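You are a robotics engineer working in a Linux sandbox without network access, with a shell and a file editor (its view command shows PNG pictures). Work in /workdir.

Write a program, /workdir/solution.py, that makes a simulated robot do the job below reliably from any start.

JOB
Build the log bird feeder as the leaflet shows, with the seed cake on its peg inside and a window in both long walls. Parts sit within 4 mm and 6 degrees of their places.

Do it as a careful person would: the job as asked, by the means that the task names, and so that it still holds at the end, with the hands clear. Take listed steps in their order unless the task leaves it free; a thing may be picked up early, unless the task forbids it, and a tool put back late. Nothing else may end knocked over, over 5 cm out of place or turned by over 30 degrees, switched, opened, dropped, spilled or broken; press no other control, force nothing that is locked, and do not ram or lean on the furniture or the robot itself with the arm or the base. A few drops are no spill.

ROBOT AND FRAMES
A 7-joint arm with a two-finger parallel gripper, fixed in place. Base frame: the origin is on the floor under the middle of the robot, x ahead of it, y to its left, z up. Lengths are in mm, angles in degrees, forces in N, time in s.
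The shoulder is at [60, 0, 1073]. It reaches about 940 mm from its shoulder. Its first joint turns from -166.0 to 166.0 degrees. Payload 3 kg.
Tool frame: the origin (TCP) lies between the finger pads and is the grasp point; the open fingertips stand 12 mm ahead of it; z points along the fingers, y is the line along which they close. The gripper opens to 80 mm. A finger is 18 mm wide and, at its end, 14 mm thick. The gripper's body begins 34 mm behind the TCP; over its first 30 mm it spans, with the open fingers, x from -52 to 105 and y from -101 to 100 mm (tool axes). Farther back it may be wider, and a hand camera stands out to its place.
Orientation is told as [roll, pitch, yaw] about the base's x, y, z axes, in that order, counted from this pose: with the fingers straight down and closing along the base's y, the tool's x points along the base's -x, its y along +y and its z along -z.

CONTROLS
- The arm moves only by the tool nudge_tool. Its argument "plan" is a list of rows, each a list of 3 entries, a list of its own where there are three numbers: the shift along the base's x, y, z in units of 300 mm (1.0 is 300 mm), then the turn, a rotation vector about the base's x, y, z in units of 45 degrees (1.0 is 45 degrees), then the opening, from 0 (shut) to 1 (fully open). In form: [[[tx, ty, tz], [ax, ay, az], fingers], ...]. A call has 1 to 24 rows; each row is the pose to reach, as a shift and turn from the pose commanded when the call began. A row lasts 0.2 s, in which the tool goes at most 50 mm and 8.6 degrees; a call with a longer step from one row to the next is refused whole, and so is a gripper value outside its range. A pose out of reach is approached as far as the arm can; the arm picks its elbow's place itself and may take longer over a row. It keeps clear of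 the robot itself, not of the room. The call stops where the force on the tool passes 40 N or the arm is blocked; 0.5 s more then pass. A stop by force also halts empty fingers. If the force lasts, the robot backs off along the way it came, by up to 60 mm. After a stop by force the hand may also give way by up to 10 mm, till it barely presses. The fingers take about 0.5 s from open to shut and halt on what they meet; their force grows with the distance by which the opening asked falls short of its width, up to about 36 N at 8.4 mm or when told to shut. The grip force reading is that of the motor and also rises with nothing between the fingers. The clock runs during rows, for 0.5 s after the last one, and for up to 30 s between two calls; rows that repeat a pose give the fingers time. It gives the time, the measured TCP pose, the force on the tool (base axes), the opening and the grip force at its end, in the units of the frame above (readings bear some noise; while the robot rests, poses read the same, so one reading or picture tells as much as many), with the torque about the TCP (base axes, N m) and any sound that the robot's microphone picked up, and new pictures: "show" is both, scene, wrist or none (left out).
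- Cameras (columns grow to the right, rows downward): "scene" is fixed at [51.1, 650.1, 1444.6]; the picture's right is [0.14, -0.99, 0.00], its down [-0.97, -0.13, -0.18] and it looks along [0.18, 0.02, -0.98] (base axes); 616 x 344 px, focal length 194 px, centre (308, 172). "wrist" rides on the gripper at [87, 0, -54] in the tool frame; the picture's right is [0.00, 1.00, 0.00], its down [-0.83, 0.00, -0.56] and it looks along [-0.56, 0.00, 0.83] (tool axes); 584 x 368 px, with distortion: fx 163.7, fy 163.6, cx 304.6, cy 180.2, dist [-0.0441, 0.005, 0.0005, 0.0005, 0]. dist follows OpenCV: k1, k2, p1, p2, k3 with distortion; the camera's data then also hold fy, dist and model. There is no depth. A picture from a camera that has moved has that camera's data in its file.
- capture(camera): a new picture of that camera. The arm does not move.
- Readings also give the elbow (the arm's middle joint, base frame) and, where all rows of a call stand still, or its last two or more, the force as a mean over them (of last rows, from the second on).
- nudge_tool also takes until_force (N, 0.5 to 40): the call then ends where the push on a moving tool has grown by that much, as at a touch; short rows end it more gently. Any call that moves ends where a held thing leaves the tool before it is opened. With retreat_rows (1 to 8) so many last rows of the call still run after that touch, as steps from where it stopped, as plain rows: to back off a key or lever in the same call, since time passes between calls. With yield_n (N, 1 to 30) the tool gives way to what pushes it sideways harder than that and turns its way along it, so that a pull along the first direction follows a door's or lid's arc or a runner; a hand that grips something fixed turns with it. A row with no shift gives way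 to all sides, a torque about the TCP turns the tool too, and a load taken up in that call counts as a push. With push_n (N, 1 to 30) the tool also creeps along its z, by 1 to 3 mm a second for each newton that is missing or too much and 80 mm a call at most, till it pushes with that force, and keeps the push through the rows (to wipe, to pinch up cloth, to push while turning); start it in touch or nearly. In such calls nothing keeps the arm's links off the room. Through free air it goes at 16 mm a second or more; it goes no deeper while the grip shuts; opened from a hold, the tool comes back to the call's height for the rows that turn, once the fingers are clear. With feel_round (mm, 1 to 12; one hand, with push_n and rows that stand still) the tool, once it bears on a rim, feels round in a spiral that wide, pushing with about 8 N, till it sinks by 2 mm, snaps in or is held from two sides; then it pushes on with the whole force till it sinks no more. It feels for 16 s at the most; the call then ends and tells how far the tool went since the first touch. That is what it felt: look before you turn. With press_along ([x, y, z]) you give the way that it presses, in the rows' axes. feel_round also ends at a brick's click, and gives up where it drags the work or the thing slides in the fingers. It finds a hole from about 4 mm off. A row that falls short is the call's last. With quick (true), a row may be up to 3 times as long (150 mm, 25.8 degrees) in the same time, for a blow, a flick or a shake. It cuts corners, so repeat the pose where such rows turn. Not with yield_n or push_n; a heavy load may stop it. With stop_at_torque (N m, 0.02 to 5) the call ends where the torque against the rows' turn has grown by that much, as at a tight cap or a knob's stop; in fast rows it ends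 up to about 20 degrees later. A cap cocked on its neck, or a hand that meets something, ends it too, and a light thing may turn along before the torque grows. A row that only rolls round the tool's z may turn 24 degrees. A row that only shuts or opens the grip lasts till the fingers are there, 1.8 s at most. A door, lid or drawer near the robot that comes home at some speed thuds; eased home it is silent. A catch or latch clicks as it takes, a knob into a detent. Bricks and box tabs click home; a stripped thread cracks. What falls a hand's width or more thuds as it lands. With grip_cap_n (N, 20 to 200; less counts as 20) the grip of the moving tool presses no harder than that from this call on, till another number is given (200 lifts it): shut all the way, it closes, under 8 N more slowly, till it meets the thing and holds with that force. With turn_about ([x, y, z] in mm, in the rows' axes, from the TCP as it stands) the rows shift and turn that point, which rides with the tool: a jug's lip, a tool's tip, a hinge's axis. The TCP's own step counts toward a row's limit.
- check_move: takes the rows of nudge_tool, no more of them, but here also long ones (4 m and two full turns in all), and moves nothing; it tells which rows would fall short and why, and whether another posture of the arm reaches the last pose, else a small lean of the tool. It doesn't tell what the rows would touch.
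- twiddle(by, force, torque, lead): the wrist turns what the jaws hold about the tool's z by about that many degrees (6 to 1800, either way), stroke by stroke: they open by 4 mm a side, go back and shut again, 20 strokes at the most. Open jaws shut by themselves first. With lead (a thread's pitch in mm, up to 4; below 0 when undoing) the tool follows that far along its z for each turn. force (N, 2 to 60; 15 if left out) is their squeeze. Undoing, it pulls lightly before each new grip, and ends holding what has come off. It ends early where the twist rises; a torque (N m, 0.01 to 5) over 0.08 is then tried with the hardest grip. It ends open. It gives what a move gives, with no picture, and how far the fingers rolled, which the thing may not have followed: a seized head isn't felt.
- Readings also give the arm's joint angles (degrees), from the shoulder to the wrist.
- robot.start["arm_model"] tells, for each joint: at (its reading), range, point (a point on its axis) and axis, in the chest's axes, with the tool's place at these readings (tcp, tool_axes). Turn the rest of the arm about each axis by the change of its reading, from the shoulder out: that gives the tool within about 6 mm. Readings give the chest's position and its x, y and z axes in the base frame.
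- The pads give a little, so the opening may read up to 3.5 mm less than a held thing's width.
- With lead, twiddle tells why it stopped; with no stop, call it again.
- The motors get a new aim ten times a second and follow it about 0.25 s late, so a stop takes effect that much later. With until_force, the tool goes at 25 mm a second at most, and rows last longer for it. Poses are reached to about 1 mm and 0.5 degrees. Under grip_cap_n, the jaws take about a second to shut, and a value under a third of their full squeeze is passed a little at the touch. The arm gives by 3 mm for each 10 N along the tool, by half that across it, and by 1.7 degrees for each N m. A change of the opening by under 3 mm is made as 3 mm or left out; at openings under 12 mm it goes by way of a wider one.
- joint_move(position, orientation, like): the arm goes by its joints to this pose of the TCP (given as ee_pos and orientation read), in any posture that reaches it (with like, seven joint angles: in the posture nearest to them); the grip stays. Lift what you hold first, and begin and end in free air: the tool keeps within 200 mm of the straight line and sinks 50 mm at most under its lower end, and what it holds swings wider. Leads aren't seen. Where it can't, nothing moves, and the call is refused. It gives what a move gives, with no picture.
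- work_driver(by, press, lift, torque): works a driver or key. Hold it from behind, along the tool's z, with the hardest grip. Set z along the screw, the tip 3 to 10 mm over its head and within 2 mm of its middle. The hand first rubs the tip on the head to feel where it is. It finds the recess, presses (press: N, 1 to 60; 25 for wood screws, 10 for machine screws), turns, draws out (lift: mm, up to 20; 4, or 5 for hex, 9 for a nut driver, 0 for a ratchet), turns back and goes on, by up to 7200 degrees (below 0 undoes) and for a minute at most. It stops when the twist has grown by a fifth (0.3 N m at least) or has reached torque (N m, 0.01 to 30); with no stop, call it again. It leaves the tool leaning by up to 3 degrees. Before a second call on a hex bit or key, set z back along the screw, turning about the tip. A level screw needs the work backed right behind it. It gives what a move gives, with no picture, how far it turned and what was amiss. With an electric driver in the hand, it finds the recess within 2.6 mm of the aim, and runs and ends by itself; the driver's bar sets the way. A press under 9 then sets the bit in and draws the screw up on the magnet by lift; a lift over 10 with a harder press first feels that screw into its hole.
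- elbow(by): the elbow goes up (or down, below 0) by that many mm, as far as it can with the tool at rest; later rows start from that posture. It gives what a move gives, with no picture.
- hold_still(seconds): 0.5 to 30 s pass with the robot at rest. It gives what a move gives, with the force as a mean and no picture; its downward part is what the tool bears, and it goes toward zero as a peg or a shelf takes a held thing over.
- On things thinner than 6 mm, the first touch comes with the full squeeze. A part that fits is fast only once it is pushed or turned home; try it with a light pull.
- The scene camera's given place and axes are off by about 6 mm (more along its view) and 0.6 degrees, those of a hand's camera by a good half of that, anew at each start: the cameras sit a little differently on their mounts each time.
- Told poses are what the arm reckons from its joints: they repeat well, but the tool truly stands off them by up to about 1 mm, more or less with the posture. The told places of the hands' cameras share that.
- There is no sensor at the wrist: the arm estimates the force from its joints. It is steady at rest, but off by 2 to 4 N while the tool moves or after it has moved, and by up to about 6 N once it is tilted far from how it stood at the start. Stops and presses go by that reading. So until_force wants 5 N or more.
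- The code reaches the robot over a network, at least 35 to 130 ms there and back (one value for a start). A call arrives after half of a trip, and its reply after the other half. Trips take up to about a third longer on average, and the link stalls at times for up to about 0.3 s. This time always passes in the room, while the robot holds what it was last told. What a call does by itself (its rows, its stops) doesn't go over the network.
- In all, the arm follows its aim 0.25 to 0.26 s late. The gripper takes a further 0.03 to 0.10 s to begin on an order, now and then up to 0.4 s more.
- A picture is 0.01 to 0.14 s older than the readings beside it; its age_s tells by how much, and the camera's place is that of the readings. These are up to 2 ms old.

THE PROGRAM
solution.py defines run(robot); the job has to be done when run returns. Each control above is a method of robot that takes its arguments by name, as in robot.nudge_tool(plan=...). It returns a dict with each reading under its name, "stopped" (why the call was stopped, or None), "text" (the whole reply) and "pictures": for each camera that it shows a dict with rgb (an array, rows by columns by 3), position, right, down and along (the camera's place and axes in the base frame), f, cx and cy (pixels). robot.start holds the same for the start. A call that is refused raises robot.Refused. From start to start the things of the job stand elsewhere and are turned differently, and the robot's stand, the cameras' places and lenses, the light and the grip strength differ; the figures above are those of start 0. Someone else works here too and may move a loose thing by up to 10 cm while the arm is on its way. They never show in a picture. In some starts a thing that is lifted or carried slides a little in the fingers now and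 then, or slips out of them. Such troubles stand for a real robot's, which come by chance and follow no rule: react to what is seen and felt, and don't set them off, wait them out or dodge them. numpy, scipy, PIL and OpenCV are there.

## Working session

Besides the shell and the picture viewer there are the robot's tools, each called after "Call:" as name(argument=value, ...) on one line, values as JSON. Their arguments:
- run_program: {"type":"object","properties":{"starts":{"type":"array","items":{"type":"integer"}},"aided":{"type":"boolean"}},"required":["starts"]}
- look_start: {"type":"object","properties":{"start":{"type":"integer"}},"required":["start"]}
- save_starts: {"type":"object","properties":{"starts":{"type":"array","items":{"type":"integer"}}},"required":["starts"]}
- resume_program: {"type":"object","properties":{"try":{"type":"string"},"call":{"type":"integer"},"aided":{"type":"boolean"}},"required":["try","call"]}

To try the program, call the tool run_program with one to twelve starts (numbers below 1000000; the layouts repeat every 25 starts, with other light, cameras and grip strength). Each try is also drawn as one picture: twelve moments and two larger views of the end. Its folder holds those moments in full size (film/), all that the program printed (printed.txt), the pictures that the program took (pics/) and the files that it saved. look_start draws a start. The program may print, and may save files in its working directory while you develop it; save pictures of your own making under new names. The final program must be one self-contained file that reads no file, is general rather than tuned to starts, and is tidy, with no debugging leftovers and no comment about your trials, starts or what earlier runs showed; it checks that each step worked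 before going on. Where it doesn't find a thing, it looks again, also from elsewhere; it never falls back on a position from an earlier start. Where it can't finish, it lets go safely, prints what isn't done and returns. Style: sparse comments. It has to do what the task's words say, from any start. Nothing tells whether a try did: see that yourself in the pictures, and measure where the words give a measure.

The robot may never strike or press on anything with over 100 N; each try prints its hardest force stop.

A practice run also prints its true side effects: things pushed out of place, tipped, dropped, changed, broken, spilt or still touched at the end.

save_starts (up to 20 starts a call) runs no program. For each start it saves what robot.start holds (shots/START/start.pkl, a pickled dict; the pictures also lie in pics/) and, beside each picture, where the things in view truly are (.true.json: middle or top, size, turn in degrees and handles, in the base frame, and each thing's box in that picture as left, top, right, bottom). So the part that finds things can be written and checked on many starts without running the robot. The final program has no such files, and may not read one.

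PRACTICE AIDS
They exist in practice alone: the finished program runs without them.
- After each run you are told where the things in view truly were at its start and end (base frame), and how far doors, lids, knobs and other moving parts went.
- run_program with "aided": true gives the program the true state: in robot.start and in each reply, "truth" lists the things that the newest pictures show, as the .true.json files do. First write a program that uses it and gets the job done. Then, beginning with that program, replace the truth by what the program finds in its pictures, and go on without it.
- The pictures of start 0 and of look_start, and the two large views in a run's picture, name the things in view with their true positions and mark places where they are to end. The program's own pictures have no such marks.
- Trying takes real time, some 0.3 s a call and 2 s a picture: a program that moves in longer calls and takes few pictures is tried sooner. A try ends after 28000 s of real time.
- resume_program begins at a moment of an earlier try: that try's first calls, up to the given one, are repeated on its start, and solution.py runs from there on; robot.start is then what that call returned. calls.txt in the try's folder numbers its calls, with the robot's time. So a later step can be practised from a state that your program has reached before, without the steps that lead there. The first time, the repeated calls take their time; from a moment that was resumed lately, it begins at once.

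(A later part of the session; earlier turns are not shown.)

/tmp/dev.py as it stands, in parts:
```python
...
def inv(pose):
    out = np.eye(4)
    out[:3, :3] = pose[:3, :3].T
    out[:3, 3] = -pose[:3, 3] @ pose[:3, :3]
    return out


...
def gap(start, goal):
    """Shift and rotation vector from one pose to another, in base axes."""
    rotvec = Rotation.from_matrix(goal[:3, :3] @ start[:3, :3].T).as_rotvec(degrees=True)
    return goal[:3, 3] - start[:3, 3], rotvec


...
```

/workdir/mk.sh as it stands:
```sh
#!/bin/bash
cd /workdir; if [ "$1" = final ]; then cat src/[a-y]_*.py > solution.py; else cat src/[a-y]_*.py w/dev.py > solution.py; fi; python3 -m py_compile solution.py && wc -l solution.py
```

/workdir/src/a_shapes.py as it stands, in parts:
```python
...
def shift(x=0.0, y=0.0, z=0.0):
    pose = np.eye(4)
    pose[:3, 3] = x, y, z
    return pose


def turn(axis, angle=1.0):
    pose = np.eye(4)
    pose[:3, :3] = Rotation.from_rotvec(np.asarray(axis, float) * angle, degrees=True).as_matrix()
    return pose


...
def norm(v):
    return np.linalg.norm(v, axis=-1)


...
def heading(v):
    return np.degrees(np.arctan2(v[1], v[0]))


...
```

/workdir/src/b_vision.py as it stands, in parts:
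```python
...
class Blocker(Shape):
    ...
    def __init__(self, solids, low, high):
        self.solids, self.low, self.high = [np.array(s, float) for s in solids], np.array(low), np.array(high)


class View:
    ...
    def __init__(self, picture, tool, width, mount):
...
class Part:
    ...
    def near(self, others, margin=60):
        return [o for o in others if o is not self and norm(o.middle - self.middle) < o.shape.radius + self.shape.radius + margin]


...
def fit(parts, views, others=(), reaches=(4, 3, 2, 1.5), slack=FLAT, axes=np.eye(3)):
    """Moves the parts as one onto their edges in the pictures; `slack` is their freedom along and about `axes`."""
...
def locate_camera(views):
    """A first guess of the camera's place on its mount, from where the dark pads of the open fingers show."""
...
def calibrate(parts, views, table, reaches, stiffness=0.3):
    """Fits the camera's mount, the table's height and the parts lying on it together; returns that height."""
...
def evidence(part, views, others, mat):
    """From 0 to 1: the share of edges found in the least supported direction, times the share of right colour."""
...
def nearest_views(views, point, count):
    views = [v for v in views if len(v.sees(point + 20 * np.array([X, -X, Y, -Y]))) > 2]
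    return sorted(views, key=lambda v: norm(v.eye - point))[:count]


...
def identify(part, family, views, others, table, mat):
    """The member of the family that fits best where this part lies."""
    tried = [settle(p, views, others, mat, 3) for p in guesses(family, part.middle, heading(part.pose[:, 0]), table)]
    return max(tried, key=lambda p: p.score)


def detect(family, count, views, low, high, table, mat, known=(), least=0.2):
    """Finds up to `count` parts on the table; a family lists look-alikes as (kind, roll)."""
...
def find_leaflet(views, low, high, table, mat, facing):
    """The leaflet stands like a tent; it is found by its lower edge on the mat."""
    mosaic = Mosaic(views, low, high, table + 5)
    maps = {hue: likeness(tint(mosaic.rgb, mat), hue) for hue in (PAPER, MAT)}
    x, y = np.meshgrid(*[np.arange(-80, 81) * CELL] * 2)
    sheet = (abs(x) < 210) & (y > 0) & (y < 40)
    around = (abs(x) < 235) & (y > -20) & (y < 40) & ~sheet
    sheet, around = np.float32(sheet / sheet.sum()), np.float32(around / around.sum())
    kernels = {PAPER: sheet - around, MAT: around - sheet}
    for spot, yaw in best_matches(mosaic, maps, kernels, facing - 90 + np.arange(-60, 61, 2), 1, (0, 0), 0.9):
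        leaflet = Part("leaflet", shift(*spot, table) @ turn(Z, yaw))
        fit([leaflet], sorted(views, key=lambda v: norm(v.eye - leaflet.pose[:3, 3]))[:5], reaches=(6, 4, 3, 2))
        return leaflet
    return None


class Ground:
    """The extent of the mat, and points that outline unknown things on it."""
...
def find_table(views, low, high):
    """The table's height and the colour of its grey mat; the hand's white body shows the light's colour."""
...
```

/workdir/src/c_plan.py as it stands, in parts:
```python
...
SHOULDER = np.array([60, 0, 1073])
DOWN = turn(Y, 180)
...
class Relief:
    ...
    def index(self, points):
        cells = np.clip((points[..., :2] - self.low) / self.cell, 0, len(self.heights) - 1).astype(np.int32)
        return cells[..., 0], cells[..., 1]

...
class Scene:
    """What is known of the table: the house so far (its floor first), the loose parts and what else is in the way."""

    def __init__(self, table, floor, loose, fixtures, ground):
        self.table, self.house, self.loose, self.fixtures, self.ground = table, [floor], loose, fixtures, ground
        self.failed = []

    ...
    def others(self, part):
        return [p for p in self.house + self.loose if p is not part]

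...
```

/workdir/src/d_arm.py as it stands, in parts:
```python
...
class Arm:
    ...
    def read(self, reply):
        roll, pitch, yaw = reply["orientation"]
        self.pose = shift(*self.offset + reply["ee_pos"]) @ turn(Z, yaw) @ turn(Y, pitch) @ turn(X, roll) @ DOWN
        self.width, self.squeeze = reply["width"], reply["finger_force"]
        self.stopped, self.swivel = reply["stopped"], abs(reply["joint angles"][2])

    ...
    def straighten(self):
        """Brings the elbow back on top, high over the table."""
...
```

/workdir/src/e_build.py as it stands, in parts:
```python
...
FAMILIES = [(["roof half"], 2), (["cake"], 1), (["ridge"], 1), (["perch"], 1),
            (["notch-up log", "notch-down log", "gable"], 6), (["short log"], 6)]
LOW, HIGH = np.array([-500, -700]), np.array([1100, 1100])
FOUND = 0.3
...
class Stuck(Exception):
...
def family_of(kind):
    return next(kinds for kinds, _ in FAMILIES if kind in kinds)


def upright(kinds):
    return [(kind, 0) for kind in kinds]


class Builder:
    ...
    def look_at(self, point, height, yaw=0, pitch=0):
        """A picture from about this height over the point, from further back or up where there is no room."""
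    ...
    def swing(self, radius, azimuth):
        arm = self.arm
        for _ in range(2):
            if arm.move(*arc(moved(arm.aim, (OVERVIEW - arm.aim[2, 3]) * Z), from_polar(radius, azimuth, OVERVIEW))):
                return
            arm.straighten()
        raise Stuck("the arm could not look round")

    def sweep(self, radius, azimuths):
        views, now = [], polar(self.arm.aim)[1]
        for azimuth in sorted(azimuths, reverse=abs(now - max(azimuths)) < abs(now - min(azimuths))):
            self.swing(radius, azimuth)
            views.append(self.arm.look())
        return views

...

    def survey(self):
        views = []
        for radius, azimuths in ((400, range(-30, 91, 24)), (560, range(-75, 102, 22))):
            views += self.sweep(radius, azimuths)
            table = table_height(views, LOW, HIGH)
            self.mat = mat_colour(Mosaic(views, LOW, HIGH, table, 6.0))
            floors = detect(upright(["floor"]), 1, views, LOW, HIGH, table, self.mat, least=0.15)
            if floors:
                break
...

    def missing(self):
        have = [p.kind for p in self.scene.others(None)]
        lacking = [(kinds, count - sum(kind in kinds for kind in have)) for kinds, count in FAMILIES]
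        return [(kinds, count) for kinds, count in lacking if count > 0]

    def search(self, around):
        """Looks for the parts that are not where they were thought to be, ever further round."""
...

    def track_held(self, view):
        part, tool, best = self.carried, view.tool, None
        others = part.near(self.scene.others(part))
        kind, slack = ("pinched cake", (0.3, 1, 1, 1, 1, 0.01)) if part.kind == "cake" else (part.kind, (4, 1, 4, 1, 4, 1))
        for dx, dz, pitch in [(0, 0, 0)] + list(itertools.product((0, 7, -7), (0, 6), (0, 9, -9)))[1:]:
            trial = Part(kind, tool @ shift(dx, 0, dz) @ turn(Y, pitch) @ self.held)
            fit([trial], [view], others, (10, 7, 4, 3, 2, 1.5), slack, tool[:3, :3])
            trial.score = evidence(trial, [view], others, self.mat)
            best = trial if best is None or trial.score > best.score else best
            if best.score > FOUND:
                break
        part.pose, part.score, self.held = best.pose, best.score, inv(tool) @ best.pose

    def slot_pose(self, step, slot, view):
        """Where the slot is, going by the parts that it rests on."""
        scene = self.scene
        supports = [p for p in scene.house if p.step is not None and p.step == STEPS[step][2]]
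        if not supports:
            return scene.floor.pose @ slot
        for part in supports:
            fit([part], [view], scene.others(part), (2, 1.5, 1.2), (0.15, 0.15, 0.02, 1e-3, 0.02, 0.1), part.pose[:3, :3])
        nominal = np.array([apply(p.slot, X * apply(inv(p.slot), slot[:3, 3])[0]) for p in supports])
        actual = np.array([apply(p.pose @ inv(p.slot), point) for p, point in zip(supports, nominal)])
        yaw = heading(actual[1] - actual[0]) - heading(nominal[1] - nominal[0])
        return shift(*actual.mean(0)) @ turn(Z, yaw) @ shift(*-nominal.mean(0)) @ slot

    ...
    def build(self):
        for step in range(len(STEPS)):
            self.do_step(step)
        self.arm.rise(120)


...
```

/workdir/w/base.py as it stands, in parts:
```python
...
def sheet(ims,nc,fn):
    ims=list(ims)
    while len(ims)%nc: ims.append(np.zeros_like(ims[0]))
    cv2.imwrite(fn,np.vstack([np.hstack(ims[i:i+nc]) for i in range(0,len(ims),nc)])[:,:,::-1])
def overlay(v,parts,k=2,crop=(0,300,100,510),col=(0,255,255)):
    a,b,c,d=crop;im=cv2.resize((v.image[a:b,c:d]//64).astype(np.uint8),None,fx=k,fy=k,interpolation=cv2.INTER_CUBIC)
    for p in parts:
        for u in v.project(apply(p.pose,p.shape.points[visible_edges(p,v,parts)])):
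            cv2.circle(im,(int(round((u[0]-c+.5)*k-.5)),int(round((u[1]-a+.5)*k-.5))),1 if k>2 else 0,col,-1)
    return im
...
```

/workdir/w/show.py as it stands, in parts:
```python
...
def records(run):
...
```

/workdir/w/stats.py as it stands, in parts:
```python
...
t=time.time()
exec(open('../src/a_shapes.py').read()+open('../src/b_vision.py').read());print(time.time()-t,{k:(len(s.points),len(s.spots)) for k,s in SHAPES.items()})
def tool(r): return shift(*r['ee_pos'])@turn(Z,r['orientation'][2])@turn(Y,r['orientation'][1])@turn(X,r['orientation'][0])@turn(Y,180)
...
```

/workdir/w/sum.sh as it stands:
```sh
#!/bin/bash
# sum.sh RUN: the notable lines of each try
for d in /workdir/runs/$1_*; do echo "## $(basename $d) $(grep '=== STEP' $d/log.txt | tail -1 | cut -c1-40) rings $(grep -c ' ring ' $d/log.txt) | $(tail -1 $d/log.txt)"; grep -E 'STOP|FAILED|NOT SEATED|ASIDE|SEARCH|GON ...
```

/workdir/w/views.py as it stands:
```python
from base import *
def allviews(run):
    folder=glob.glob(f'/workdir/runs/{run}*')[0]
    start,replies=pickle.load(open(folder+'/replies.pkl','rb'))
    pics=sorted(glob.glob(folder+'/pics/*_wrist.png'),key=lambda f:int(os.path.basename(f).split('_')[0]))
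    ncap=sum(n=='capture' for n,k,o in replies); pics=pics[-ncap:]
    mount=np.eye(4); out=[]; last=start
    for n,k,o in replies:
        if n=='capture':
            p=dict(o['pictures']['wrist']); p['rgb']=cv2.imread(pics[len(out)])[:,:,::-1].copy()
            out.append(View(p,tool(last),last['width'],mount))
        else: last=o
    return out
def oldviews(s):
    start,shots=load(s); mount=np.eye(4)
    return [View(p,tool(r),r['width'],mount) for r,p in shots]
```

```bash
cd /workdir; python3 - <<'EOF'
s=open('src/e_build.py').read()
a=s.index("    def survey(self):"); b=s.index("    def missing(self):")
s=s[:a]+'''    def find_floor(self):
        """Looks over the table from above; returns the pictures."""
        views = []
        for radius, azimuths in ((400, range(-30, 91, 24)), (560, range(-75, 102, 22))):
            views += self.sweep(radius, azimuths)
            locate_camera(views)
            table, self.mat = find_table(views, LOW, HIGH)
            for floor in detect(upright(["floor"]), 1, views, LOW, HIGH, table, self.mat, least=0.15):
                facing = heading(floor.middle - SHOULDER)
                self.swing(400, facing + 9)
                self.arm.straighten()
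                views += self.sweep(620, np.linspace(facing - 45, min(facing + 63, 104), 7))
                fixtures = find_leaflet(views, LOW, HIGH, table, self.mat, facing)
                self.scene = Scene(table, floor, fixtures, Ground(views, LOW, HIGH, table, self.mat, [floor] + fixtures))
                return views
        raise Stuck("the feeder's floor was not found")

    def measure_floor(self, far):
        """Fits the floor, the table's height and the camera's mount to close pictures, and returns these."""
        scene, guess = self.scene, self.arm.mount.copy()
        for rise, least in ((0, 0.6), (-6, 0.56), (6, 0.52), (-3, 0.48), (3, 0.44)):
            centre, table, self.arm.mount[:] = scene.floor.middle, scene.table + rise, guess
            close = [self.look_at(centre, *how) for how in ((190, 0, 0), (130, -80, 0), (150, 0, -22), (120, 0, 18), (130, 100, 0))]
            for floor in detect(upright(["floor"]), 1, close[:1], centre[:2] - 250, centre[:2] + 250, table, self.mat, least=0.05):
                views = close + nearest_views(far, floor.middle, 3)
                table = calibrate([floor], views, table, (10, 10, 8, 6, 5, 4), 200)
                table = calibrate([floor], views, table, (5, 4, 3, 2, 2, 1.5, 1.5))
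                scene.floor.pose = floor.pose
                if evidence(floor, close, [], self.mat) > least:
                    scene.table = table
                    return close
        raise Stuck("the feeder's floor could not be measured")

    def survey(self):
        views = self.find_floor()
        scene, close = self.scene, self.measure_floor(views)
        scene.fixtures = find_leaflet(views, LOW, HIGH, scene.table, self.mat, heading(scene.floor.middle - SHOULDER))
        views += close
        for kinds, count in FAMILIES:
            scene.loose += detect(upright(kinds), count + 1, views, LOW, HIGH, scene.table, self.mat, scene.others(None), 0.25)
        for part in sorted(scene.loose, key=lambda p: heading(p.middle - SHOULDER)):
            if not any(norm(v.eye - part.middle) < 270 for v in nearest_views(views, part.middle, 1)):
                views.append(self.look_at(part.middle, 150))
        for k, part in enumerate(scene.loose):
            scene.loose[k] = identify(part, upright(family_of(part.kind)), views, scene.others(part), scene.table, self.mat)
        scene.loose = [part for kinds, count in FAMILIES for part in
                       sorted((p for p in scene.loose if p.kind in kinds and p.score > FOUND), key=lambda p: -p.score)[:count]]
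        scene.table = calibrate(scene.others(None), views, scene.table, (2, 1.5, 1.5, 1.2))
        if self.missing():
            self.search(scene.floor.middle)
        scene.ground = Ground(views, LOW, HIGH, scene.table, self.mat, scene.others(None) + scene.fixtures)

'''+s[b:]
open('src/e_build.py','w').write(s)
s=open('src/c_plan.py').read()
s=s.replace('''    def __init__(self, table, floor, loose, fixtures, ground):
        self.table, self.house, self.loose, self.fixtures, self.ground = table, [floor], loose, fixtures, ground
        self.failed = []''','''    def __init__(self, table, floor, fixtures, ground):
        self.table, self.house, self.fixtures, self.ground = table, [floor], fixtures, ground
        self.loose, self.failed = [], []''')
open('src/c_plan.py','w').write(s)
s=open('src/b_vision.py').read()
s=s.replace('''"""The leaflet stands like a tent; it is found by its lower edge on the mat."""''','''"""The leaflet, in a list; it stands like a tent and is found by its lower edge on the mat."""''')
s=s.replace('''        return leaflet
    return None''','''        return [leaflet]
    return []''')
s=s.replace("1, (0, 0), 0.9):","1, (0, 0), 0.8):")
open('src/b_vision.py','w').write(s)
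EOF
cd w; cat > c6.py <<'EOF'
from views import *
import sys
for run in sys.argv[1:]:
    V=allviews(run)[:18]; a=V[:6]; locate_camera(a); m0=V[0].mount.copy()
    t,mat=find_table(a,LOW,HIGH)
    far,close=V[:13],V[13:18]; print(run,t,mat,m0[:3,3])
    c=detect(upright(["floor"]), 1, a, LOW, HIGH, t, mat, least=0.1)[0].middle
    for dz in (-6,0,6):
        V[0].mount[:]=m0
        g=detect(upright(["floor"]), 1, close[:1], c[:2]-250, c[:2]+250, t+dz, mat, least=0.05)[0]; p0=g.pose
        vs=close+nearest_views(far,g.middle,3)
        z=calibrate([g],vs,t+dz,(10,10,8,6,5,4),200)
        z=calibrate([g],vs,z,(5, 4, 3, 2, 2, 1.5, 1.5))
        print('  ',dz,'%.2f'%g.score,'%.1f %s %.2f'%(z,V[0].mount[:3,3].round(1),evidence(g,close,[],mat)),np.concatenate(gap(g.pose,p0)))
EOF
(OMP_NUM_THREADS=1 python3 c6.py 024_start113 024_start101 024_start107 024_start111 > o1.txt 2>&1 & OMP_NUM_THREADS=1 python3 c6.py 024_start102 024_start103 024_start108 024_start110 024_start112 > o2.txt 2>&1; wait); cat o1.txt o2.txt; for r in 101 108 112 110; do python3 show.py 024_start$r | cut -c1-200; done
```

```text
024_start113 742.0 [108.31 118.91 122.97] [-1.19  3.91 -8.27]
   -6 0.55 740.6 [-1.6  4.6 -9.9] 0.75 [-1.56  0.8  -4.6   0.    0.   -0.05]
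   0 0.57 740.6 [-1.6  4.6 -9.9] 0.75 [-0.71  0.17  1.4  -0.    0.    0.05]
   6 0.26 740.6 [-1.6  4.6 -9.9] 0.75 [-1.33 -2.23  7.39 -0.    0.    1.87]
024_start101 740.0 [138.06 148.55 149.05] [ 0.16 -1.41 -1.67]
   -6 0.51 740.6 [ 0.4 -1.8 -2.2] 0.76 [-1.95  0.29 -6.55 -0.   -0.    0.14]
   0 0.77 740.6 [ 0.4 -1.8 -2.2] 0.76 [-0.56 -0.9  -0.55 -0.    0.    0.24]
   6 0.29 740.6 [ 0.4 -1.8 -2.2] 0.76 [-2.18 -1.    5.44 -0.   -0.   -1.71]
024_start107 736.0 [123.43 129.29 126.85] [-4.96  2.07  6.88]
   -6 0.36 740.4 [-5.   0.1  4.8] 0.73 [ -1.5    4.33 -10.39  -0.    -0.     0.34]
   0 0.48 740.4 [-5.   0.1  4.8] 0.73 [ 1.5   0.83 -4.39 -0.    0.    0.25]
   6 0.52 740.4 [-5.   0.1  4.8] 0.73 [ 1.03  0.75  1.61 -0.    0.    0.33]
024_start111 740.0 [128.94 137.69 142.19] [-1.37 -1.58  2.21]
   -6 0.27 740.4 [-2.4 -1.9  1.7] 0.72 [ 1.38  1.66 -6.4  -0.   -0.    1.74]
   0 0.74 740.4 [-2.4 -1.9  1.7] 0.72 [ 0.21  0.62 -0.41  0.   -0.   -0.23]
   6 0.31 740.4 [-2.4 -1.9  1.7] 0.72 [0.58 0.95 5.6  0.   0.   0.81]
024_start102 740.0 [117.21 123.17 118.73] [-0.83  1.75 -4.77]
   -6 0.49 740.0 [-1.4  2.5 -3.6] 0.70 [-0.55 -2.86 -6.03 -0.    0.   -0.03]
   0 0.68 740.0 [-1.4  2.5 -3.6] 0.70 [-0.44 -1.37 -0.03  0.    0.   -0.03]
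   6 0.36 740.0 [-1.4  2.5 -3.6] 0.70 [-0.96 -4.16  5.97 -0.    0.   -0.38]
024_start103 742.0 [124.46 128.6  120.94] [-2.61  1.23 -4.62]
   -6 0.54 740.3 [-3.   1.8 -4.1] 0.70 [-1.19  0.74 -4.28  0.   -0.    0.03]
   0 0.63 740.3 [-3.   1.8 -4.1] 0.70 [-0.63  1.81  1.72  0.   -0.    0.01]
   6 0.28 740.3 [-3.   1.8 -4.1] 0.70 [-2.37  0.67  7.72  0.    0.   -2.13]
024_start108 740.0 [120.85 127.47 128.33] [-0.21 -1.16  2.3 ]
   -6 0.32 740.6 [-0.5 -1.2  2.9] 0.74 [ 0.8   0.36 -6.64 -0.    0.   -0.49]
   0 0.71 740.6 [-0.5 -1.2  2.9] 0.74 [-0.27  1.32 -0.64  0.   -0.   -0.51]
   6 0.35 740.6 [-0.5 -1.2  2.9] 0.74 [-1.43  0.33  5.36 -0.   -0.   -1.02]
024_start110 740.0 [129.41 135.87 133.56] [-0.21  1.07 -1.24]
   -6 0.44 739.6 [ 0.4 -0.4 -1.2] 0.66 [-1.33  0.16 -5.57 -0.    0.   -0.03]
   0 0.71 739.6 [ 0.4 -0.4 -1.2] 0.66 [ 0.39 -0.03  0.42  0.   -0.    0.07]
   6 0.28 739.6 [ 0.4 -0.4 -1.2] 0.66 [-0.88 -2.79  6.43 -0.   -0.   -1.49]
024_start112 746.0 [120.82 128.97 129.97] [-1.58  0.76 -3.69]
   -6 0.72 740.4 [-1.5  1.8 -2.3] 0.75 [-1.76 -0.54 -0.43 -0.   -0.   -0.11]
   0 0.45 740.4 [-1.5  1.8 -2.3] 0.75 [-0.33 -0.78  5.57 -0.   -0.   -0.01]
   6 0.29 740.4 [-1.5  1.8 -2.3] 0.75 [ 1.49 -1.03 11.57 -0.    0.   -0.11]
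0 there cake | 1 held cake | 2 slot cake | 3 slot  | 4 seated cake | 5 there cake | 6 there cake | 7 held cake | 8 slot cake | 9 slot  | 10 seated cake | 11 there short l | 12 held short l | 13 slot s
0 there cake | 1 held cake | 2 slot cake | 3 slot  | 4 seated cake | 5 there cake
0 there cake | 1 held cake | 2 slot cake | 3 slot  | 4 seated cake | 5 there cake
0 there cake | 1 there cake | 2 held cake | 3 slot cake | 4 slot  | 5 seated cake | 6 there short l | 7 held short l | 8 slot short l | 9 slot  | 10 seated short l | 11 there short l | 12 held short l
```

```bash
cd /workdir/w; cat > c7.py <<'EOF'
from show import *
ims=[]
for run,i in (('024_start101',1),('024_start101',7),('024_start108',1),('024_start112',1),('024_start110',2),('024_start111',None)):
    rec,get=records(run)
    if i is None:
        c=[k for k,r in enumerate(rec) if r['tag']=='held']
        if not c: continue
        i=c[0]
    r,v,P=get(i); me=[p for p,(k,q,w) in zip(P,r['parts']) if w=='me'][0]; others=[p for p in P if p is not me]
    tl=v.tool; res=[]
    for dx,dz in itertools.product((0,4,-4,8,-8),(0,5)):
        t=Part('pinched cake',tl@shift(dx,0,20+dz)@DOWN)
        fit([t],[v],others,(7,4,3,2,1.5),(0.3,1,1,1,1,0.01),tl[:3,:3]); t.score=evidence(t,[v],others,r['mat']); res.append(t)
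    print(run,r['width'],' | '.join('%.2f %s'%(t.score,(inv(tl)@t.pose)[:3,3].round(1)) for t in res))
    ims.append(overlay(v,[res[0]],3,(180,330,220,390)))
sheet(ims,3,'a.png')
EOF
OMP_NUM_THREADS=1 python3 c7.py
```

```text
024_start101 44.8 0.32 [-0.   0.1 20.2] | 0.08 [ 0.   0.5 25.5] | 0.18 [ 3.8  0.  18.7] | 0.08 [ 4.   0.1 24.5] | 0.31 [-4.  -0.1 22. ] | 0.31 [-4.2 -0.1 22.3] | 0.08 [ 8.  -0.4 19.4] | 0.04 [ 8.1  0.2 26. ] | 0.09 [-8.1 -0.4 18.9] | 0.14 [-8.2 -0.  24. ]
024_start101 45.5 0.27 [ 0.1 -0.  21.9] | 0.30 [-0.3 -0.  22.4] | 0.31 [ 4.   0.2 20.2] | 0.05 [ 4.   0.3 24.9] | 0.09 [-4.  -0.2 19.3] | 0.10 [-4.2  0.  24.3] | 0.22 [ 7.8  0.1 18.6] | 0.06 [ 8.   0.2 24.5] | 0.07 [-8.  -0.  20.5] | 0.13 [-7.9  0.  25.5]
024_start108 46.6 0.30 [ 0.2  0.3 21. ] | 0.15 [-0.   0.1 23.9] | 0.39 [ 4.1  0.5 19.5] | 0.10 [ 4.  -0.7 25.1] | 0.11 [-4.  -0.8 20.6] | 0.21 [-4.2  0.2 23.9] | 0.20 [ 7.8  0.5 18.3] | 0.08 [ 8.   0.4 24.8] | 0.10 [-8.  -0.6 19.3] | 0.13 [-8.   0.3 24.9]
024_start112 44.3 0.30 [ 0.   0.2 20.5] | 0.06 [ 0.   0.4 25.1] | 0.15 [ 3.9  0.2 18.9] | 0.07 [ 4.   0.  24.8] | 0.25 [-3.9  0.1 22.5] | 0.24 [-4.2  0.  22.9] | 0.06 [ 7.9 -0.1 18.6] | 0.03 [ 8.   0.1 25.4] | 0.04 [-8.1 -0.4 19.3] | 0.15 [-8.2 -0.1 24.7]
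024_start110 46.2 0.30 [ 0.1  0.4 20.5] | 0.06 [-0.1 -0.5 24.7] | 0.17 [ 3.9  0.5 19.2] | 0.05 [ 4.   0.  24.5] | 0.20 [-3.9  0.4 22. ] | 0.22 [-4.1  0.  23.2] | 0.10 [ 8.  -0.  20.2] | 0.06 [ 8.   0.2 25. ] | 0.10 [-8.  -0.1 20.3] | 0.19 [-8.2  0.3 24.7]
024_start111 46.2 0.37 [ 0.   0.7 20. ] | 0.05 [ 0.   0.2 25.4] | 0.29 [ 3.9  0.8 18.4] | 0.04 [ 4.  -0.1 24.8] | 0.22 [-3.8  0.6 21.5] | 0.27 [-4.2 -1.1 23.1] | 0.10 [ 8.   0.1 20.3] | 0.08 [ 8.1  0.2 25.9] | 0.07 [-8.  -0.5 20.4] | 0.09 [-8.2  0.2 23.9]
```

View /workdir/w/a.png

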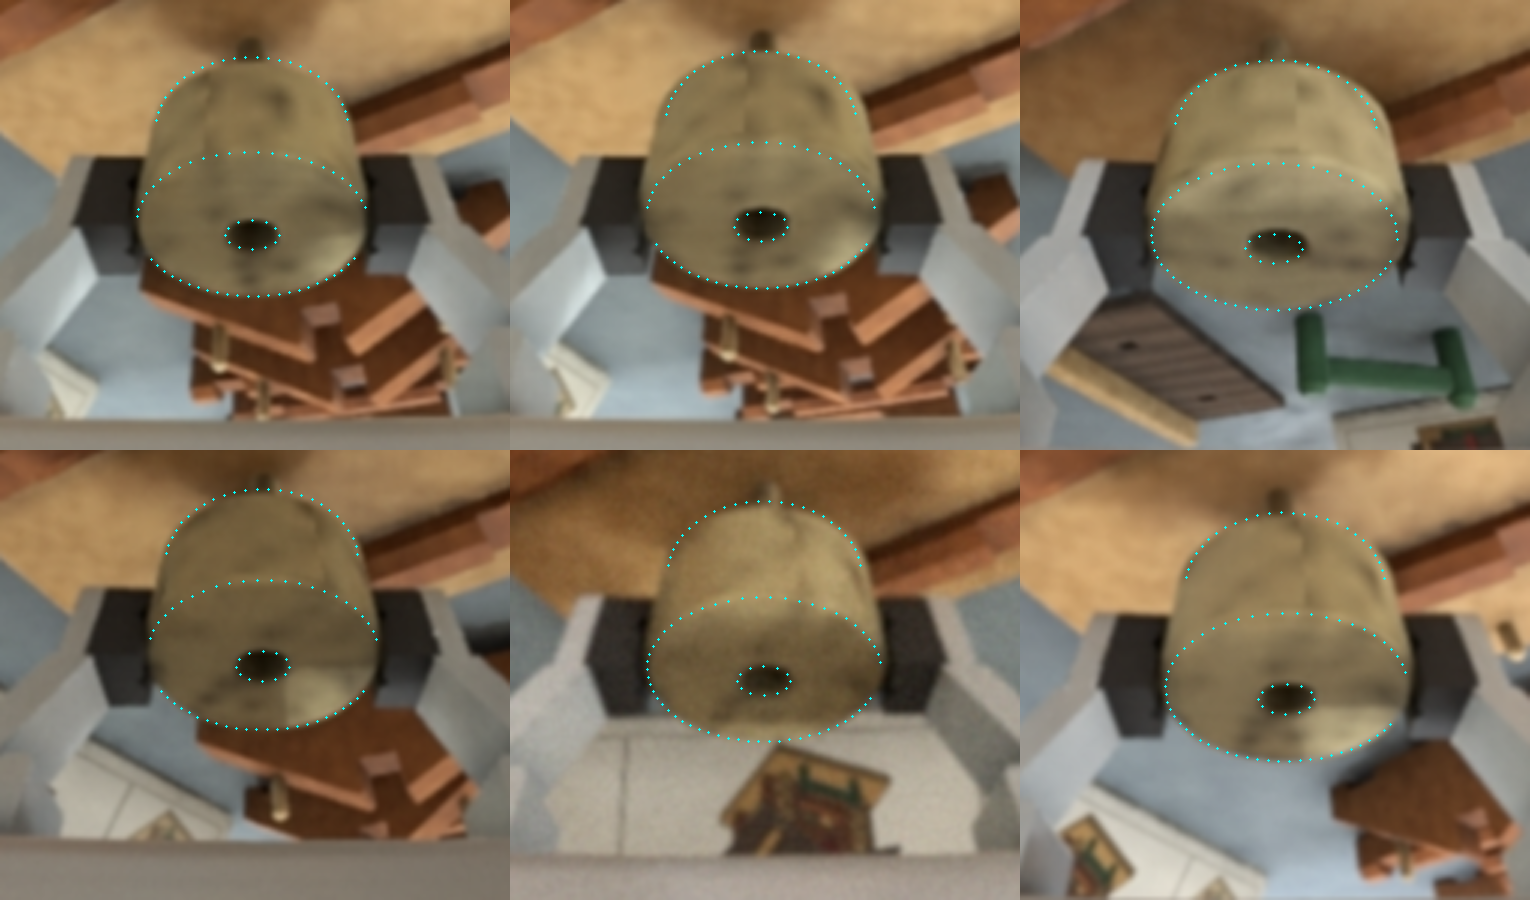

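```bash
cd /workdir; python3 - <<'EOF'
s=open('src/e_build.py').read()
a=s.index("    def track_held(self, view):"); b=s.index("    def slot_pose(")
s=s[:a]+'''    def track_held(self, view):
        part, tool, trials = self.carried, view.tool, []
        others = part.near(self.scene.others(part))
        kind, slack = ("pinched cake", (0.3, 1, 1, 1, 1, 0.01)) if part.kind == "cake" else (part.kind, (4, 1, 4, 1, 4, 1))
        for dx, dz, pitch in itertools.product((0, 7, -7), (0, 6), (0, 9, -9)):
            trial = Part(kind, tool @ shift(dx, 0, dz) @ turn(Y, pitch) @ self.held)
            fit([trial], [view], others, (10, 7, 4, 3, 2, 1.5), slack, tool[:3, :3])
            trial.score = evidence(trial, [view], others, self.mat)
            trials.append(trial)
            if trial.score > FOUND + 0.1:
                break
        best = max(trials, key=lambda p: p.score + 0.08 * (p is trials[0]))
        part.pose, part.score, self.held = best.pose, best.score, inv(tool) @ best.pose

'''+s[b:]
s=s.replace('''        self.arm.rise(120)
''','''        self.look_at(self.scene.floor.middle, 290)
''')
open('src/e_build.py','w').write(s)
EOF
./mk.sh; OMP_NUM_THREADS=1 python3 w/replay.py 024_start113 59
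```

```text
1528 solution.py
real 5 s, 13 pictures
end (30, 'nudge_tool')
MB 164.69140625
  15   24    4   straighten [65.9, -26.6, -17.0, 145.5, -8.8, 60.4, 7.3] [46.7, -25.4, 1.1, 145.6, 0.4, 59.9, -0.2]
  30   49    5 END pics 13
```

Call:
run_program(starts=[125,129,130,131,134,141,142,143,144,146,113,107])

```text
start 125: the program ran to its end; ended at 525 s after 349 calls; force stops 0; side effects: none; picture: runs/026_start125/film.png
truly, at the start (base frame, mm): feeder floor middle [406.0, 503.0, 758.0], turned -131.0 degrees; seed cake middle [406.0, 289.0, 752.0], turned -23.0 degrees; short log middle [-73.0, 679.0, 752.0], turned -158.0 degrees; short log middle [3.0, 605.0, 752.0], turned -137.0 degrees; window log middle [73.0, 826.0, 752.0], turned 77.0 degrees; window log middle [143.0, 739.0, 752.0], turned 43.0 degrees; short log middle [58.0, 553.0, 752.0], turned 76.0 degrees; short log middle [217.0, 349.0, 752.0], turned -69.0 degrees; window log middle [175.0, 691.0, 752.0], turned 50.0 degrees; window log middle [222.0, 680.0, 752.0], turned 45.0 degrees; short log middle [126.0, 504.0, 752.0], turned 52.0 degrees; short log middle [146.0, 456.0, 752.0], turned 47.0 degrees; gable middle [253.0, 642.0, 764.0], turned -135.0 degrees; roof half middle [552.0, 381.0, 750.0], turned -38.0 degrees; gable middle [297.0, 624.0, 764.0], turned 46.0 degrees; roof half middle [725.0, 306.0, 750.0], turned -110.0 degrees
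truly, at the end (base frame, mm): feeder floor middle [406.0, 503.0, 758.0], turned -131.0 degrees; gable middle [452.0, 467.0, 842.0], turned -131.0 degrees; roof half middle [460.0, 542.0, 854.0], turned 49.0 degrees; gable middle [385.0, 525.0, 842.0], turned 49.0 degrees; roof half middle [379.0, 448.0, 854.0], turned -131.0 degrees; ridge beam middle [418.0, 496.0, 866.0], turned -41.0 degrees; perch middle [351.0, 551.0, 773.0], turned -131.0 degrees; leaflet middle [532.0, 723.0, 873.0], turned -37.0 degrees
real 1239 s, 93 pictures

start 129: the program ran to its end; ended at 336 s after 229 calls; force stops 0; side effects: none; picture: runs/026_start129/film.png
truly, at the start (base frame, mm): feeder floor middle [359.0, 496.0, 758.0], turned 100.0 degrees; seed cake middle [436.0, 322.0, 752.0], turned 129.0 degrees; short log middle [-99.0, 310.0, 752.0], turned -34.0 degrees; short log middle [-145.0, 570.0, 752.0], turned 47.0 degrees; window log middle [-2.0, 735.0, 752.0], turned -82.0 degrees; window log middle [-23.0, 501.0, 752.0], turned 97.0 degrees; short log middle [52.0, 351.0, 752.0], turned 83.0 degrees; short log middle [197.0, 337.0, 752.0], turned 104.0 degrees; window log middle [24.0, 543.0, 752.0], turned 90.0 degrees; window log middle [69.0, 549.0, 752.0], turned 96.0 degrees; short log middle [118.0, 339.0, 752.0], turned 101.0 degrees; short log middle [301.0, 297.0, 752.0], turned 139.0 degrees; gable middle [120.0, 526.0, 764.0], turned -85.0 degrees; roof half middle [544.0, 508.0, 750.0], turned 0.0 degrees; gable middle [202.0, 584.0, 764.0], turned 76.0 degrees; roof half middle [674.0, 584.0, 750.0], turned 176.0 degrees
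truly, at the end (base frame, mm): feeder floor middle [359.0, 495.0, 758.0], turned 100.0 degrees; seed cake middle [345.0, 492.0, 768.0], turned -65.0 degrees; short log middle [-99.0, 310.0, 752.0], turned -34.0 degrees; short log middle [-145.0, 570.0, 752.0], turned 47.0 degrees; window log middle [388.0, 500.0, 781.0], turned -80.0 degrees; window log middle [301.0, 485.0, 781.0], turned 100.0 degrees; short log middle [355.0, 436.0, 793.0], turned -170.0 degrees; short log middle [334.0, 550.0, 768.0], turned -170.0 degrees; window log middle [301.0, 485.0, 805.0], turned 100.0 degrees; window log middle [230.0, 591.0, 752.0], turned 73.0 degrees; short log middle [334.0, 550.0, 793.0], turned -170.0 degrees; short log middle [355.0, 435.0, 768.0], turned -170.0 degrees; gable middle [120.0, 526.0, 764.0], turned -85.0 degrees; roof half middle [544.0, 508.0, 750.0], turned 0.0 degrees; gable middle [201.0, 584.0, 764.0], turned 76.0 degrees; roof half middle [674.0, 584.0, 750.0], turned 176.0 degrees
Not finished: no notch-down log was found
real 830 s, 72 pictures

start 130: the program ran to its end; ended at 239 s after 157 calls; force stops 0; side effects: none; picture: runs/026_start130/film.png
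truly, at the start (base frame, mm): 
truly, at the end (base frame, mm): 
Not finished: no notch-up log was found
real 610 s, 57 pictures

start 131: the program ran to its end; ended at 163 s after 115 calls; force stops 0; side effects: bf cake broken; picture: runs/026_start131/film.png
truly, at the start (base frame, mm): 
truly, at the end (base frame, mm): 
Not finished: no cake was found
real 420 s, 52 pictures

start 134: the program ran to its end; ended at 392 s after 267 calls; force stops 0; side effects: none; picture: runs/026_start134/film.png
truly, at the start (base frame, mm): 
truly, at the end (base frame, mm): feeder floor middle [495.0, 475.0, 758.0], turned -136.0 degrees; seed cake middle [506.0, 464.0, 768.0], turned -1.0 degrees; short log middle [547.0, 505.0, 817.0], turned 134.0 degrees; short log middle [548.0, 505.0, 793.0], turned 134.0 degrees; window log middle [476.0, 496.0, 780.0], turned 44.0 degrees; window log middle [537.0, 433.0, 780.0], turned 44.0 degrees; short log middle [465.0, 424.0, 817.0], turned -46.0 degrees; short log middle [465.0, 424.0, 793.0], turned 134.0 degrees; window log middle [476.0, 496.0, 805.0], turned 44.0 degrees; window log middle [537.0, 433.0, 805.0], turned 44.0 degrees; short log middle [548.0, 505.0, 768.0], turned 134.0 degrees; gable middle [356.0, 588.0, 764.0], turned 49.0 degrees; roof half middle [636.0, 340.0, 750.0], turned 149.0 degrees; gable middle [537.0, 433.0, 842.0], turned 45.0 degrees; roof half middle [870.0, 304.0, 750.0], turned 1.0 degrees; ridge beam middle [468.0, 193.0, 760.0], turned -52.0 degrees
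Not finished: no gable was found
real 957 s, 73 pictures

start 141: the program ran to its end; ended at 177 s after 114 calls; force stops 0; side effects: none; picture: runs/026_start141/film.png
truly, at the start (base frame, mm): 
truly, at the end (base frame, mm): 
Not finished: no cake was found
real 417 s, 47 pictures

start 142: the program ran to its end; ended at 518 s after 336 calls; force stops 0; side effects: none; picture: runs/026_start142/film.png
truly, at the start (base frame, mm): 
truly, at the end (base frame, mm): feeder floor middle [449.0, 438.0, 758.0], turned -43.0 degrees; seed cake middle [460.0, 449.0, 768.0], turned 91.0 degrees; gable middle [431.0, 416.0, 842.0], turned 137.0 degrees; roof half middle [506.0, 406.0, 854.0], turned -42.0 degrees; gable middle [490.0, 481.0, 842.0], turned 137.0 degrees; roof half middle [414.0, 490.0, 854.0], turned 137.0 degrees; ridge beam middle [460.0, 448.0, 866.0], turned -132.0 degrees; perch middle [400.0, 384.0, 773.0], turned -43.0 degrees; leaflet middle [680.0, 603.0, 873.0], turned -42.0 degrees
real 1114 s, 86 pictures

start 143: the program ran to its end; ended at 555 s after 371 calls; force stops 0; side effects: none; picture: runs/026_start143/film.png
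truly, at the start (base frame, mm): 
truly, at the end (base frame, mm): feeder floor middle [422.0, 525.0, 758.0], turned 153.0 degrees; seed cake middle [415.0, 512.0, 768.0], turned -41.0 degrees; gable middle [435.0, 551.0, 842.0], turned 153.0 degrees; roof half middle [470.0, 483.0, 854.0], turned -27.0 degrees; gable middle [395.0, 472.0, 842.0], turned -28.0 degrees; roof half middle [360.0, 540.0, 854.0], turned 153.0 degrees; ridge beam middle [415.0, 512.0, 866.0], turned -117.0 degrees; perch middle [455.0, 591.0, 773.0], turned -27.0 degrees; leaflet middle [559.0, 735.0, 873.0], turned -45.0 degrees
real 1286 s, 97 pictures

start 144: the program ran to its end; ended at 501 s after 327 calls; force stops 0; side effects: none; picture: runs/026_start144/film.png
truly, at the start (base frame, mm): 
truly, at the end (base frame, mm): feeder floor middle [510.0, 460.0, 758.0], turned -48.0 degrees; seed cake middle [521.0, 470.0, 768.0], turned -42.0 degrees; short log middle [560.0, 427.0, 793.0], turned 41.0 degrees; short log middle [483.0, 514.0, 817.0], turned 42.0 degrees; window log middle [489.0, 441.0, 780.0], turned 132.0 degrees; window log middle [555.0, 500.0, 780.0], turned 132.0 degrees; short log middle [483.0, 514.0, 793.0], turned -139.0 degrees; short log middle [483.0, 513.0, 768.0], turned 42.0 degrees; window log middle [488.0, 441.0, 805.0], turned 131.0 degrees; window log middle [555.0, 499.0, 805.0], turned 131.0 degrees; short log middle [560.0, 427.0, 768.0], turned 42.0 degrees; short log middle [560.0, 427.0, 817.0], turned 41.0 degrees; gable middle [561.0, 504.0, 838.0], turned 133.0 degrees; roof half middle [698.0, 365.0, 750.0], turned -24.0 degrees; gable middle [489.0, 441.0, 842.0], turned -48.0 degrees; roof half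 middle [627.0, 194.0, 750.0], turned 48.0 degrees
Not finished: no gable was found
real 1176 s, 83 pictures

start 146: the program ran to its end; ended at 267 s after 179 calls; force stops 0; side effects: bf cake broken; picture: runs/026_start146/film.png
truly, at the start (base frame, mm): 
truly, at the end (base frame, mm): 
Not finished: no notch-up log was found
real 603 s, 66 pictures

start 113: the program ran to its end; ended at 465 s after 308 calls; force stops 0; side effects: none; picture: runs/026_start113/film.png
truly, at the start (base frame, mm): feeder floor middle [547.0, 390.0, 758.0], turned 135.0 degrees; seed cake middle [482.0, 245.0, 752.0], turned -165.0 degrees; short log middle [28.0, 625.0, 752.0], turned 36.0 degrees; short log middle [79.0, 530.0, 752.0], turned 17.0 degrees; window log middle [201.0, 772.0, 752.0], turned -154.0 degrees; window log middle [223.0, 664.0, 752.0], turned 27.0 degrees; short log middle [347.0, 193.0, 752.0], turned -23.0 degrees; short log middle [200.0, 438.0, 752.0], turned 34.0 degrees; window log middle [226.0, 559.0, 752.0], turned 46.0 degrees; window log middle [311.0, 572.0, 752.0], turned 56.0 degrees; short log middle [247.0, 408.0, 752.0], turned 49.0 degrees; short log middle [272.0, 371.0, 752.0], turned 45.0 degrees; gable middle [378.0, 523.0, 764.0], turned 62.0 degrees; roof half middle [679.0, 277.0, 750.0], turned -43.0 degrees; gable middle [360.0, 382.0, 764.0], turned 50.0 degrees; roof half middle [773.0, 152.0, 750.0], turned 150.0 degrees
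truly, at the end (base frame, mm): feeder floor middle [548.0, 389.0, 758.0], turned 136.0 degrees; seed cake middle [537.0, 378.0, 768.0], turned -150.0 degrees; gable middle [569.0, 412.0, 842.0], turned 136.0 degrees; roof half middle [582.0, 337.0, 854.0], turned -44.0 degrees; gable middle [507.0, 348.0, 842.0], turned 136.0 degrees; roof half middle [494.0, 424.0, 854.0], turned 136.0 degrees; ridge beam middle [538.0, 380.0, 866.0], turned -134.0 degrees; leaflet middle [626.0, 645.0, 873.0], turned -41.0 degrees
real 963 s, 79 pictures

start 107: the program ran to its end; ended at 155 s after 110 calls; force stops 0; side effects: none; picture: runs/026_start107/film.png
truly, at the start (base frame, mm): 
truly, at the end (base frame, mm): 
Not finished: no cake was found
real 419 s, 49 pictures
```

```bash
cd /workdir; H=9 W=170 w/sum.sh 026
```

```text
## 026_start107   57   86  240 === STEP 0 cake rings 0 |  110  155  419 END pics 49
  66  107  283   SLID cake 0.44 [ 3.76  0.22 -6.87  0.05  8.69  0.  ]
  72  115  308   NOT SEATED 0.19 [-0.64  0.75  1.65  0.01 -0.85  0.03]
  74  117  313   there False cake 0.19 [0. 0. 0. 0. 0. 0.]
  74  117  313   SEARCH [(['cake'], 1)] [391.61 480.58 768.57]
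  92  134  364   SEARCHED [] missing [(['cake'], 1)]
  92  134  364   PICK FAILED 79.9
  92  134  364   SEARCH [(['cake'], 1)] [383.78 468.12 757.42]
 110  155  419   SEARCHED [] missing [(['cake'], 1)]
## 026_start113  276  419  864 === STEP 9 roof half rings 2 |  308  465  963 END pics 79
  63  106  242 STOP stopped in row 2: the held thing left the tool [481.0, 245.9, 761.5] [0.5, 2.3, 1.2] 41.6
  67  111  257   SLID cake 0.37 [-0.02  0.24 -0.76 -0.3   0.17  0.01]
## 026_start125  316  468 1077 === STEP 9 roof half rings 5 |  349  525 1239 END pics 93
  55   90  242   SEARCH [(['notch-up log', 'notch-down log', 'gable'], 1)] [407.1  504.22 757.47]
  73  115  304   SEARCHED [('gable', array([253.72, 643.86, 764.76]), 0.43, array([-0., -0.,  1.]))] missing []
  79  128  326 STOP stopped in row 3: the held thing left the tool [406.5, 289.4, 760.9] [-0.1, 0.5, 1.0] 41.0
  83  134  347   SLID cake 0.22 [ 0.09  0.01  0.58  0.08 -0.17  0.  ]
 154  241  597   there False short log 0.57 [0. 0. 0. 0. 0. 0.]
 154  241  597   SEARCH [(['short log'], 1)] [127.13 504.95 752.22]
 156  242  601   SEARCHED [('short log', array([189.27, 456.59, 752.22]), 0.75, array([-0., -0.,  1.]))] missing []
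 156  242  601   PICK FAILED 79.7
 250  381  867   SET ASIDE
## 026_start129  171  262  686 === STEP 4 notch-down log rings 0 |  229  336  830 END pics 72
  64  105  283 STOP stopped in row 3: the held thing left the tool [436.2, 321.9, 760.4] [2.2, 1.0, 3.9] 42.5
  67  109  294   SEARCH [(['cake'], 1)] [433.94 320.49 821.38]
  69  111  300   SEARCHED [('cake', array([436.95, 320.61, 751.98]), 0.72, array([0., 0., 1.]))] missing []
  69  111  300   PICK FAILED 79.9
  75  119  318 STOP stopped in row 3: the held thing left the tool [437.9, 321.9, 759.6] [1.5, -0.5, 3.1] 41.4
  79  126  344   SLID cake 0.08 [ 0.04 -0.28  0.33 -0.01 -0.01 -0.  ]
 137  214  584   SLID notch-up log 0.35 [-0.27  0.37 -1.13  0.06  2.34 -0.39]
 151  233  632   SLID short log 0.33 [ 0.59  0.14 -1.53 -0.16 -1.53 -0.4 ]
 192  293  748 STOP stopped in row 9: the held thing left the tool [277.7, 562.6, 853.7] [0.8, 2.0, -0.6] 0.0
## 026_start130  123  193  499 === STEP 2 notch-up log rings 2 |  157  238  610 END pics 57
  57   90  243   SEARCH [(['notch-up log', 'notch-down log', 'gable'], 1)] [374.93 475.56 757.72]
  75  116  306   SEARCHED [] missing [(['notch-up log', 'notch-down log', 'gable'], 1)]
  81  131  333 STOP stopped in row 3: the held thing left the tool [557.7, 230.8, 761.3] [-0.8, 0.1, 0.0] 39.4
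  85  139  362   SLID cake 0.42 [-0.16  0.14 -8.8  -0.07  0.2  -0.  ]
  86  140  366 STOP stopped in row 1: the held thing left the tool [360.3, 482.0, 808.0] [-0.6, 0.8, 0.9] 42.7
 139  218  567   SEARCH [(['notch-up log', 'notch-down log', 'gable'], 1)] [375.66 477.11 757.64]
 157  238  610   SEARCHED [] missing [(['notch-up log', 'notch-down log', 'gable'], 1)]
## 026_start131   67  102  276 === STEP 0 cake rings 0 |  115  163  420 END pics 52
  74  118  304 STOP stopped in row 2: the held thing left the tool [484.7, 269.7, 760.4] [-1.0, 0.6, -0.4] 42.8
  76  121  312   BACK OFF [-0.85 -1.44 -0.34 -0.   -0.1  -3.38] 71.6
  79  124  319   there False cake 0.64 [0. 0. 0. 0. 0. 0.]
  79  124  319   GONE [('cake', array([485.37, 269.83, 751.76]))]
  79  124  319   SEARCH [(['cake'], 1)] [485.37 269.83 751.76]
  97  143  372   SEARCHED [] missing [(['cake'], 1)]
  97  143  372   PICK FAILED 79.6
  97  143  372   SEARCH [(['cake'], 1)] [374.49 346.13 757.26]
 115  163  420   SEARCHED [] missing [(['cake'], 1)]
## 026_start134  251  373  909 === STEP 7 gable rings 3 |  267  392  957 END pics 73
  57   98  263   PICK FAILED 72.0
  59  100  269   PICK FAILED 72.0
  61  102  274   PICK FAILED 72.0
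  67  109  289 STOP stopped in row 2: the held thing left the tool [323.5, 269.0, 761.4] [-0.4, -1.5, 0.7] 42.6
  71  115  309   SLID cake 0.20 [-0.03 -0.05  0.14  0.28  0.51 -0.01]
  99  154  417   SLID short log 0.35 [-0.08  0.08  0.35  0.17  0.06  0.14]
 160  246  644   SLID short log 0.26 [-0.04  0.04  0.02  0.01 -0.19 -0.04]
 215  327  805   SET ASIDE
 231  345  847   SLID short log 0.32 [ 0.19  0.01  0.3   0.01 -0.1  -0.17]
## 026_start141   53   86  218 === STEP 0 cake rings 2 |  114  177  417 END pics 47
  60  104  246 STOP stopped in row 2: the held thing left the tool [498.2, 203.0, 760.2] [0.2, 0.7, 0.0] 41.2
  65  113  272   SLID cake 0.35 [ 3.86  0.04 -5.33 -0.17  8.92 -0.03]
  68  119  287 STOP stopped in row 7: the held thing left the tool [395.4, 320.5, 783.8] [-1.9, 1.0, 0.1] 43.0
  69  121  292 STOP stopped in row 4: the held thing left the tool [394.9, 319.4, 783.4] [-1.1, 0.9, -0.1] 42.9
  74  126  306   NOT SEATED 0.12 [-0.57  1.42  6.71 -0.1  -0.1  -0.  ]
  78  133  319   there False cake 0.12 [0. 0. 0. 0. 0. 0.]
  78  133  319   SEARCH [(['cake'], 1)] [389.18 318.05 772.96]
  96  155  368   SEARCHED [] missing [(['cake'], 1)]
  96  155  368   PICK FAILED 80.0
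## 026_start142  304  466  996 === STEP 9 roof half rings 4 |  336  518 1114 END pics 86
  61  105  258 STOP stopped in row 3: the held thing left the tool [318.2, 243.0, 761.5] [-1.7, 2.7, -0.7] 43.5
  65  110  273   SLID cake 0.45 [ 3.79  0.13 -5.74  0.11  8.69 -0.01]
  69  117  293 STOP stopped in row 1: the held thing left the tool [454.0, 447.1, 782.3] [0.2, 4.0, 0.0] 43.2
 226  357  759   SET ASIDE
 240  372  787   SET ASIDE
## 026_start143  341  509 1164 === STEP 9 roof half rings 4 |  371  555 1286 END pics 97
  55   86  231   SEARCH [(['notch-up log', 'notch-down log', 'gable'], 1)] [421.92 525.25 756.94]
  59   97  254   SEARCHED [('notch-down log', array([198.6 , 717.85, 751.69]), 0.63, array([-0.,  0.,  1.]))] missing []
  65  110  276 STOP stopped in row 3: the held thing left the tool [213.9, 341.0, 759.4] [-0.2, -1.1, 1.5] 40.9
  69  115  292   SLID cake 0.40 [ 3.86 -0.3  -6.25  0.02  8.84 -0.02]
  75  124  316   NOT SEATED 0.52 [ 2.12  0.02 -0.86 -0.13  2.53  0.01]
  81  131  332 STOP stopped in row 3: the held thing left the tool [416.9, 513.6, 774.1] [-0.5, -1.4, 1.4] 41.5
  85  135  343   SLID cake 0.34 [ 0.42 -0.05  0.72 -0.44 -1.21  0.  ]
 121  190  477   there False notch-down log 0.33 [0. 0. 0. 0. 0. 0.]
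 121  190  477   GONE [('notch-down log', array([130.47, 816.32, 751.69]))]
## 026_start144  259  391  882 === STEP 7 gable rings 12 |  327  500 1176 END pics 83
  62  106  271   SLID cake 0.35 [-0.02  0.61  0.07 -0.24  0.91 -0.01]
 164  255  614   SET ASIDE
 224  346  789 STOP stopped in row 10: the held thing left the tool [355.6, 654.6, 851.9] [0.7, 1.1, 1.7] 0.0
 224  346  789   TRAVEL FAILED [645.51  50.78 844.69  -9.2  -10.2    0.1 ] [717.15  65.68 851.25 -28.08 -10.1    0.6 ] [71.8, 41.3, -6.3, 94.3, -0.6, 35.5, 30.1] []
 225  346  790   SEARCH [(['short log'], 1)] [369.89 664.86 883.37]
 227  348  793   SEARCHED [('short log', array([319.46, 711.07, 751.8 ]), 0.74, array([-0.,  0.,  1.]))] missing []
 229  349  797   there False short log 0.74 [0. 0. 0. 0. 0. 0.]
 229  349  797   SEARCH [(['short log'], 1)] [319.46 711.07 751.8 ]
 231  351  800   SEARCHED [('short log', array([377.86, 773.38, 751.8 ]), 0.64, array([-0.,  0.,  1.]))] missing []
## 026_start146  122  188  468 === STEP 2 notch-up log rings 3 |  179  266  603 END pics 66
  53   84  226   SEARCH [(['notch-up log', 'notch-down log', 'gable'], 1)] [494.15 442.01 756.41]
  71  110  288   SEARCHED [('gable', array([431.75, 635.53, 763.7 ]), 0.64, array([-0.,  0.,  1.]))] missing []
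  73  116  300   PICK FAILED 72.0
  79  124  316 STOP stopped in row 3: the held thing left the tool [703.4, 46.4, 758.5] [1.2, 0.4, 0.0] 41.6
  83  130  334   SLID cake 0.39 [ 3.94  0.31 -6.74  0.09  8.66  0.03]
  88  139  359 STOP stopped in row 2: the held thing left the tool [498.5, 450.0, 788.3] [-0.2, 1.1, -0.4] 43.3
 140  216  523   there False notch-up log 0.75 [0. 0. 0. 0. 0. 0.]
 140  216  523   SEARCH [(['notch-up log', 'notch-down log', 'gable'], 1)] [219.02 837.54 751.16]
 161  240  563   SEARCHED [] missing [(['notch-up log', 'notch-down log', 'gable'], 1)]
```

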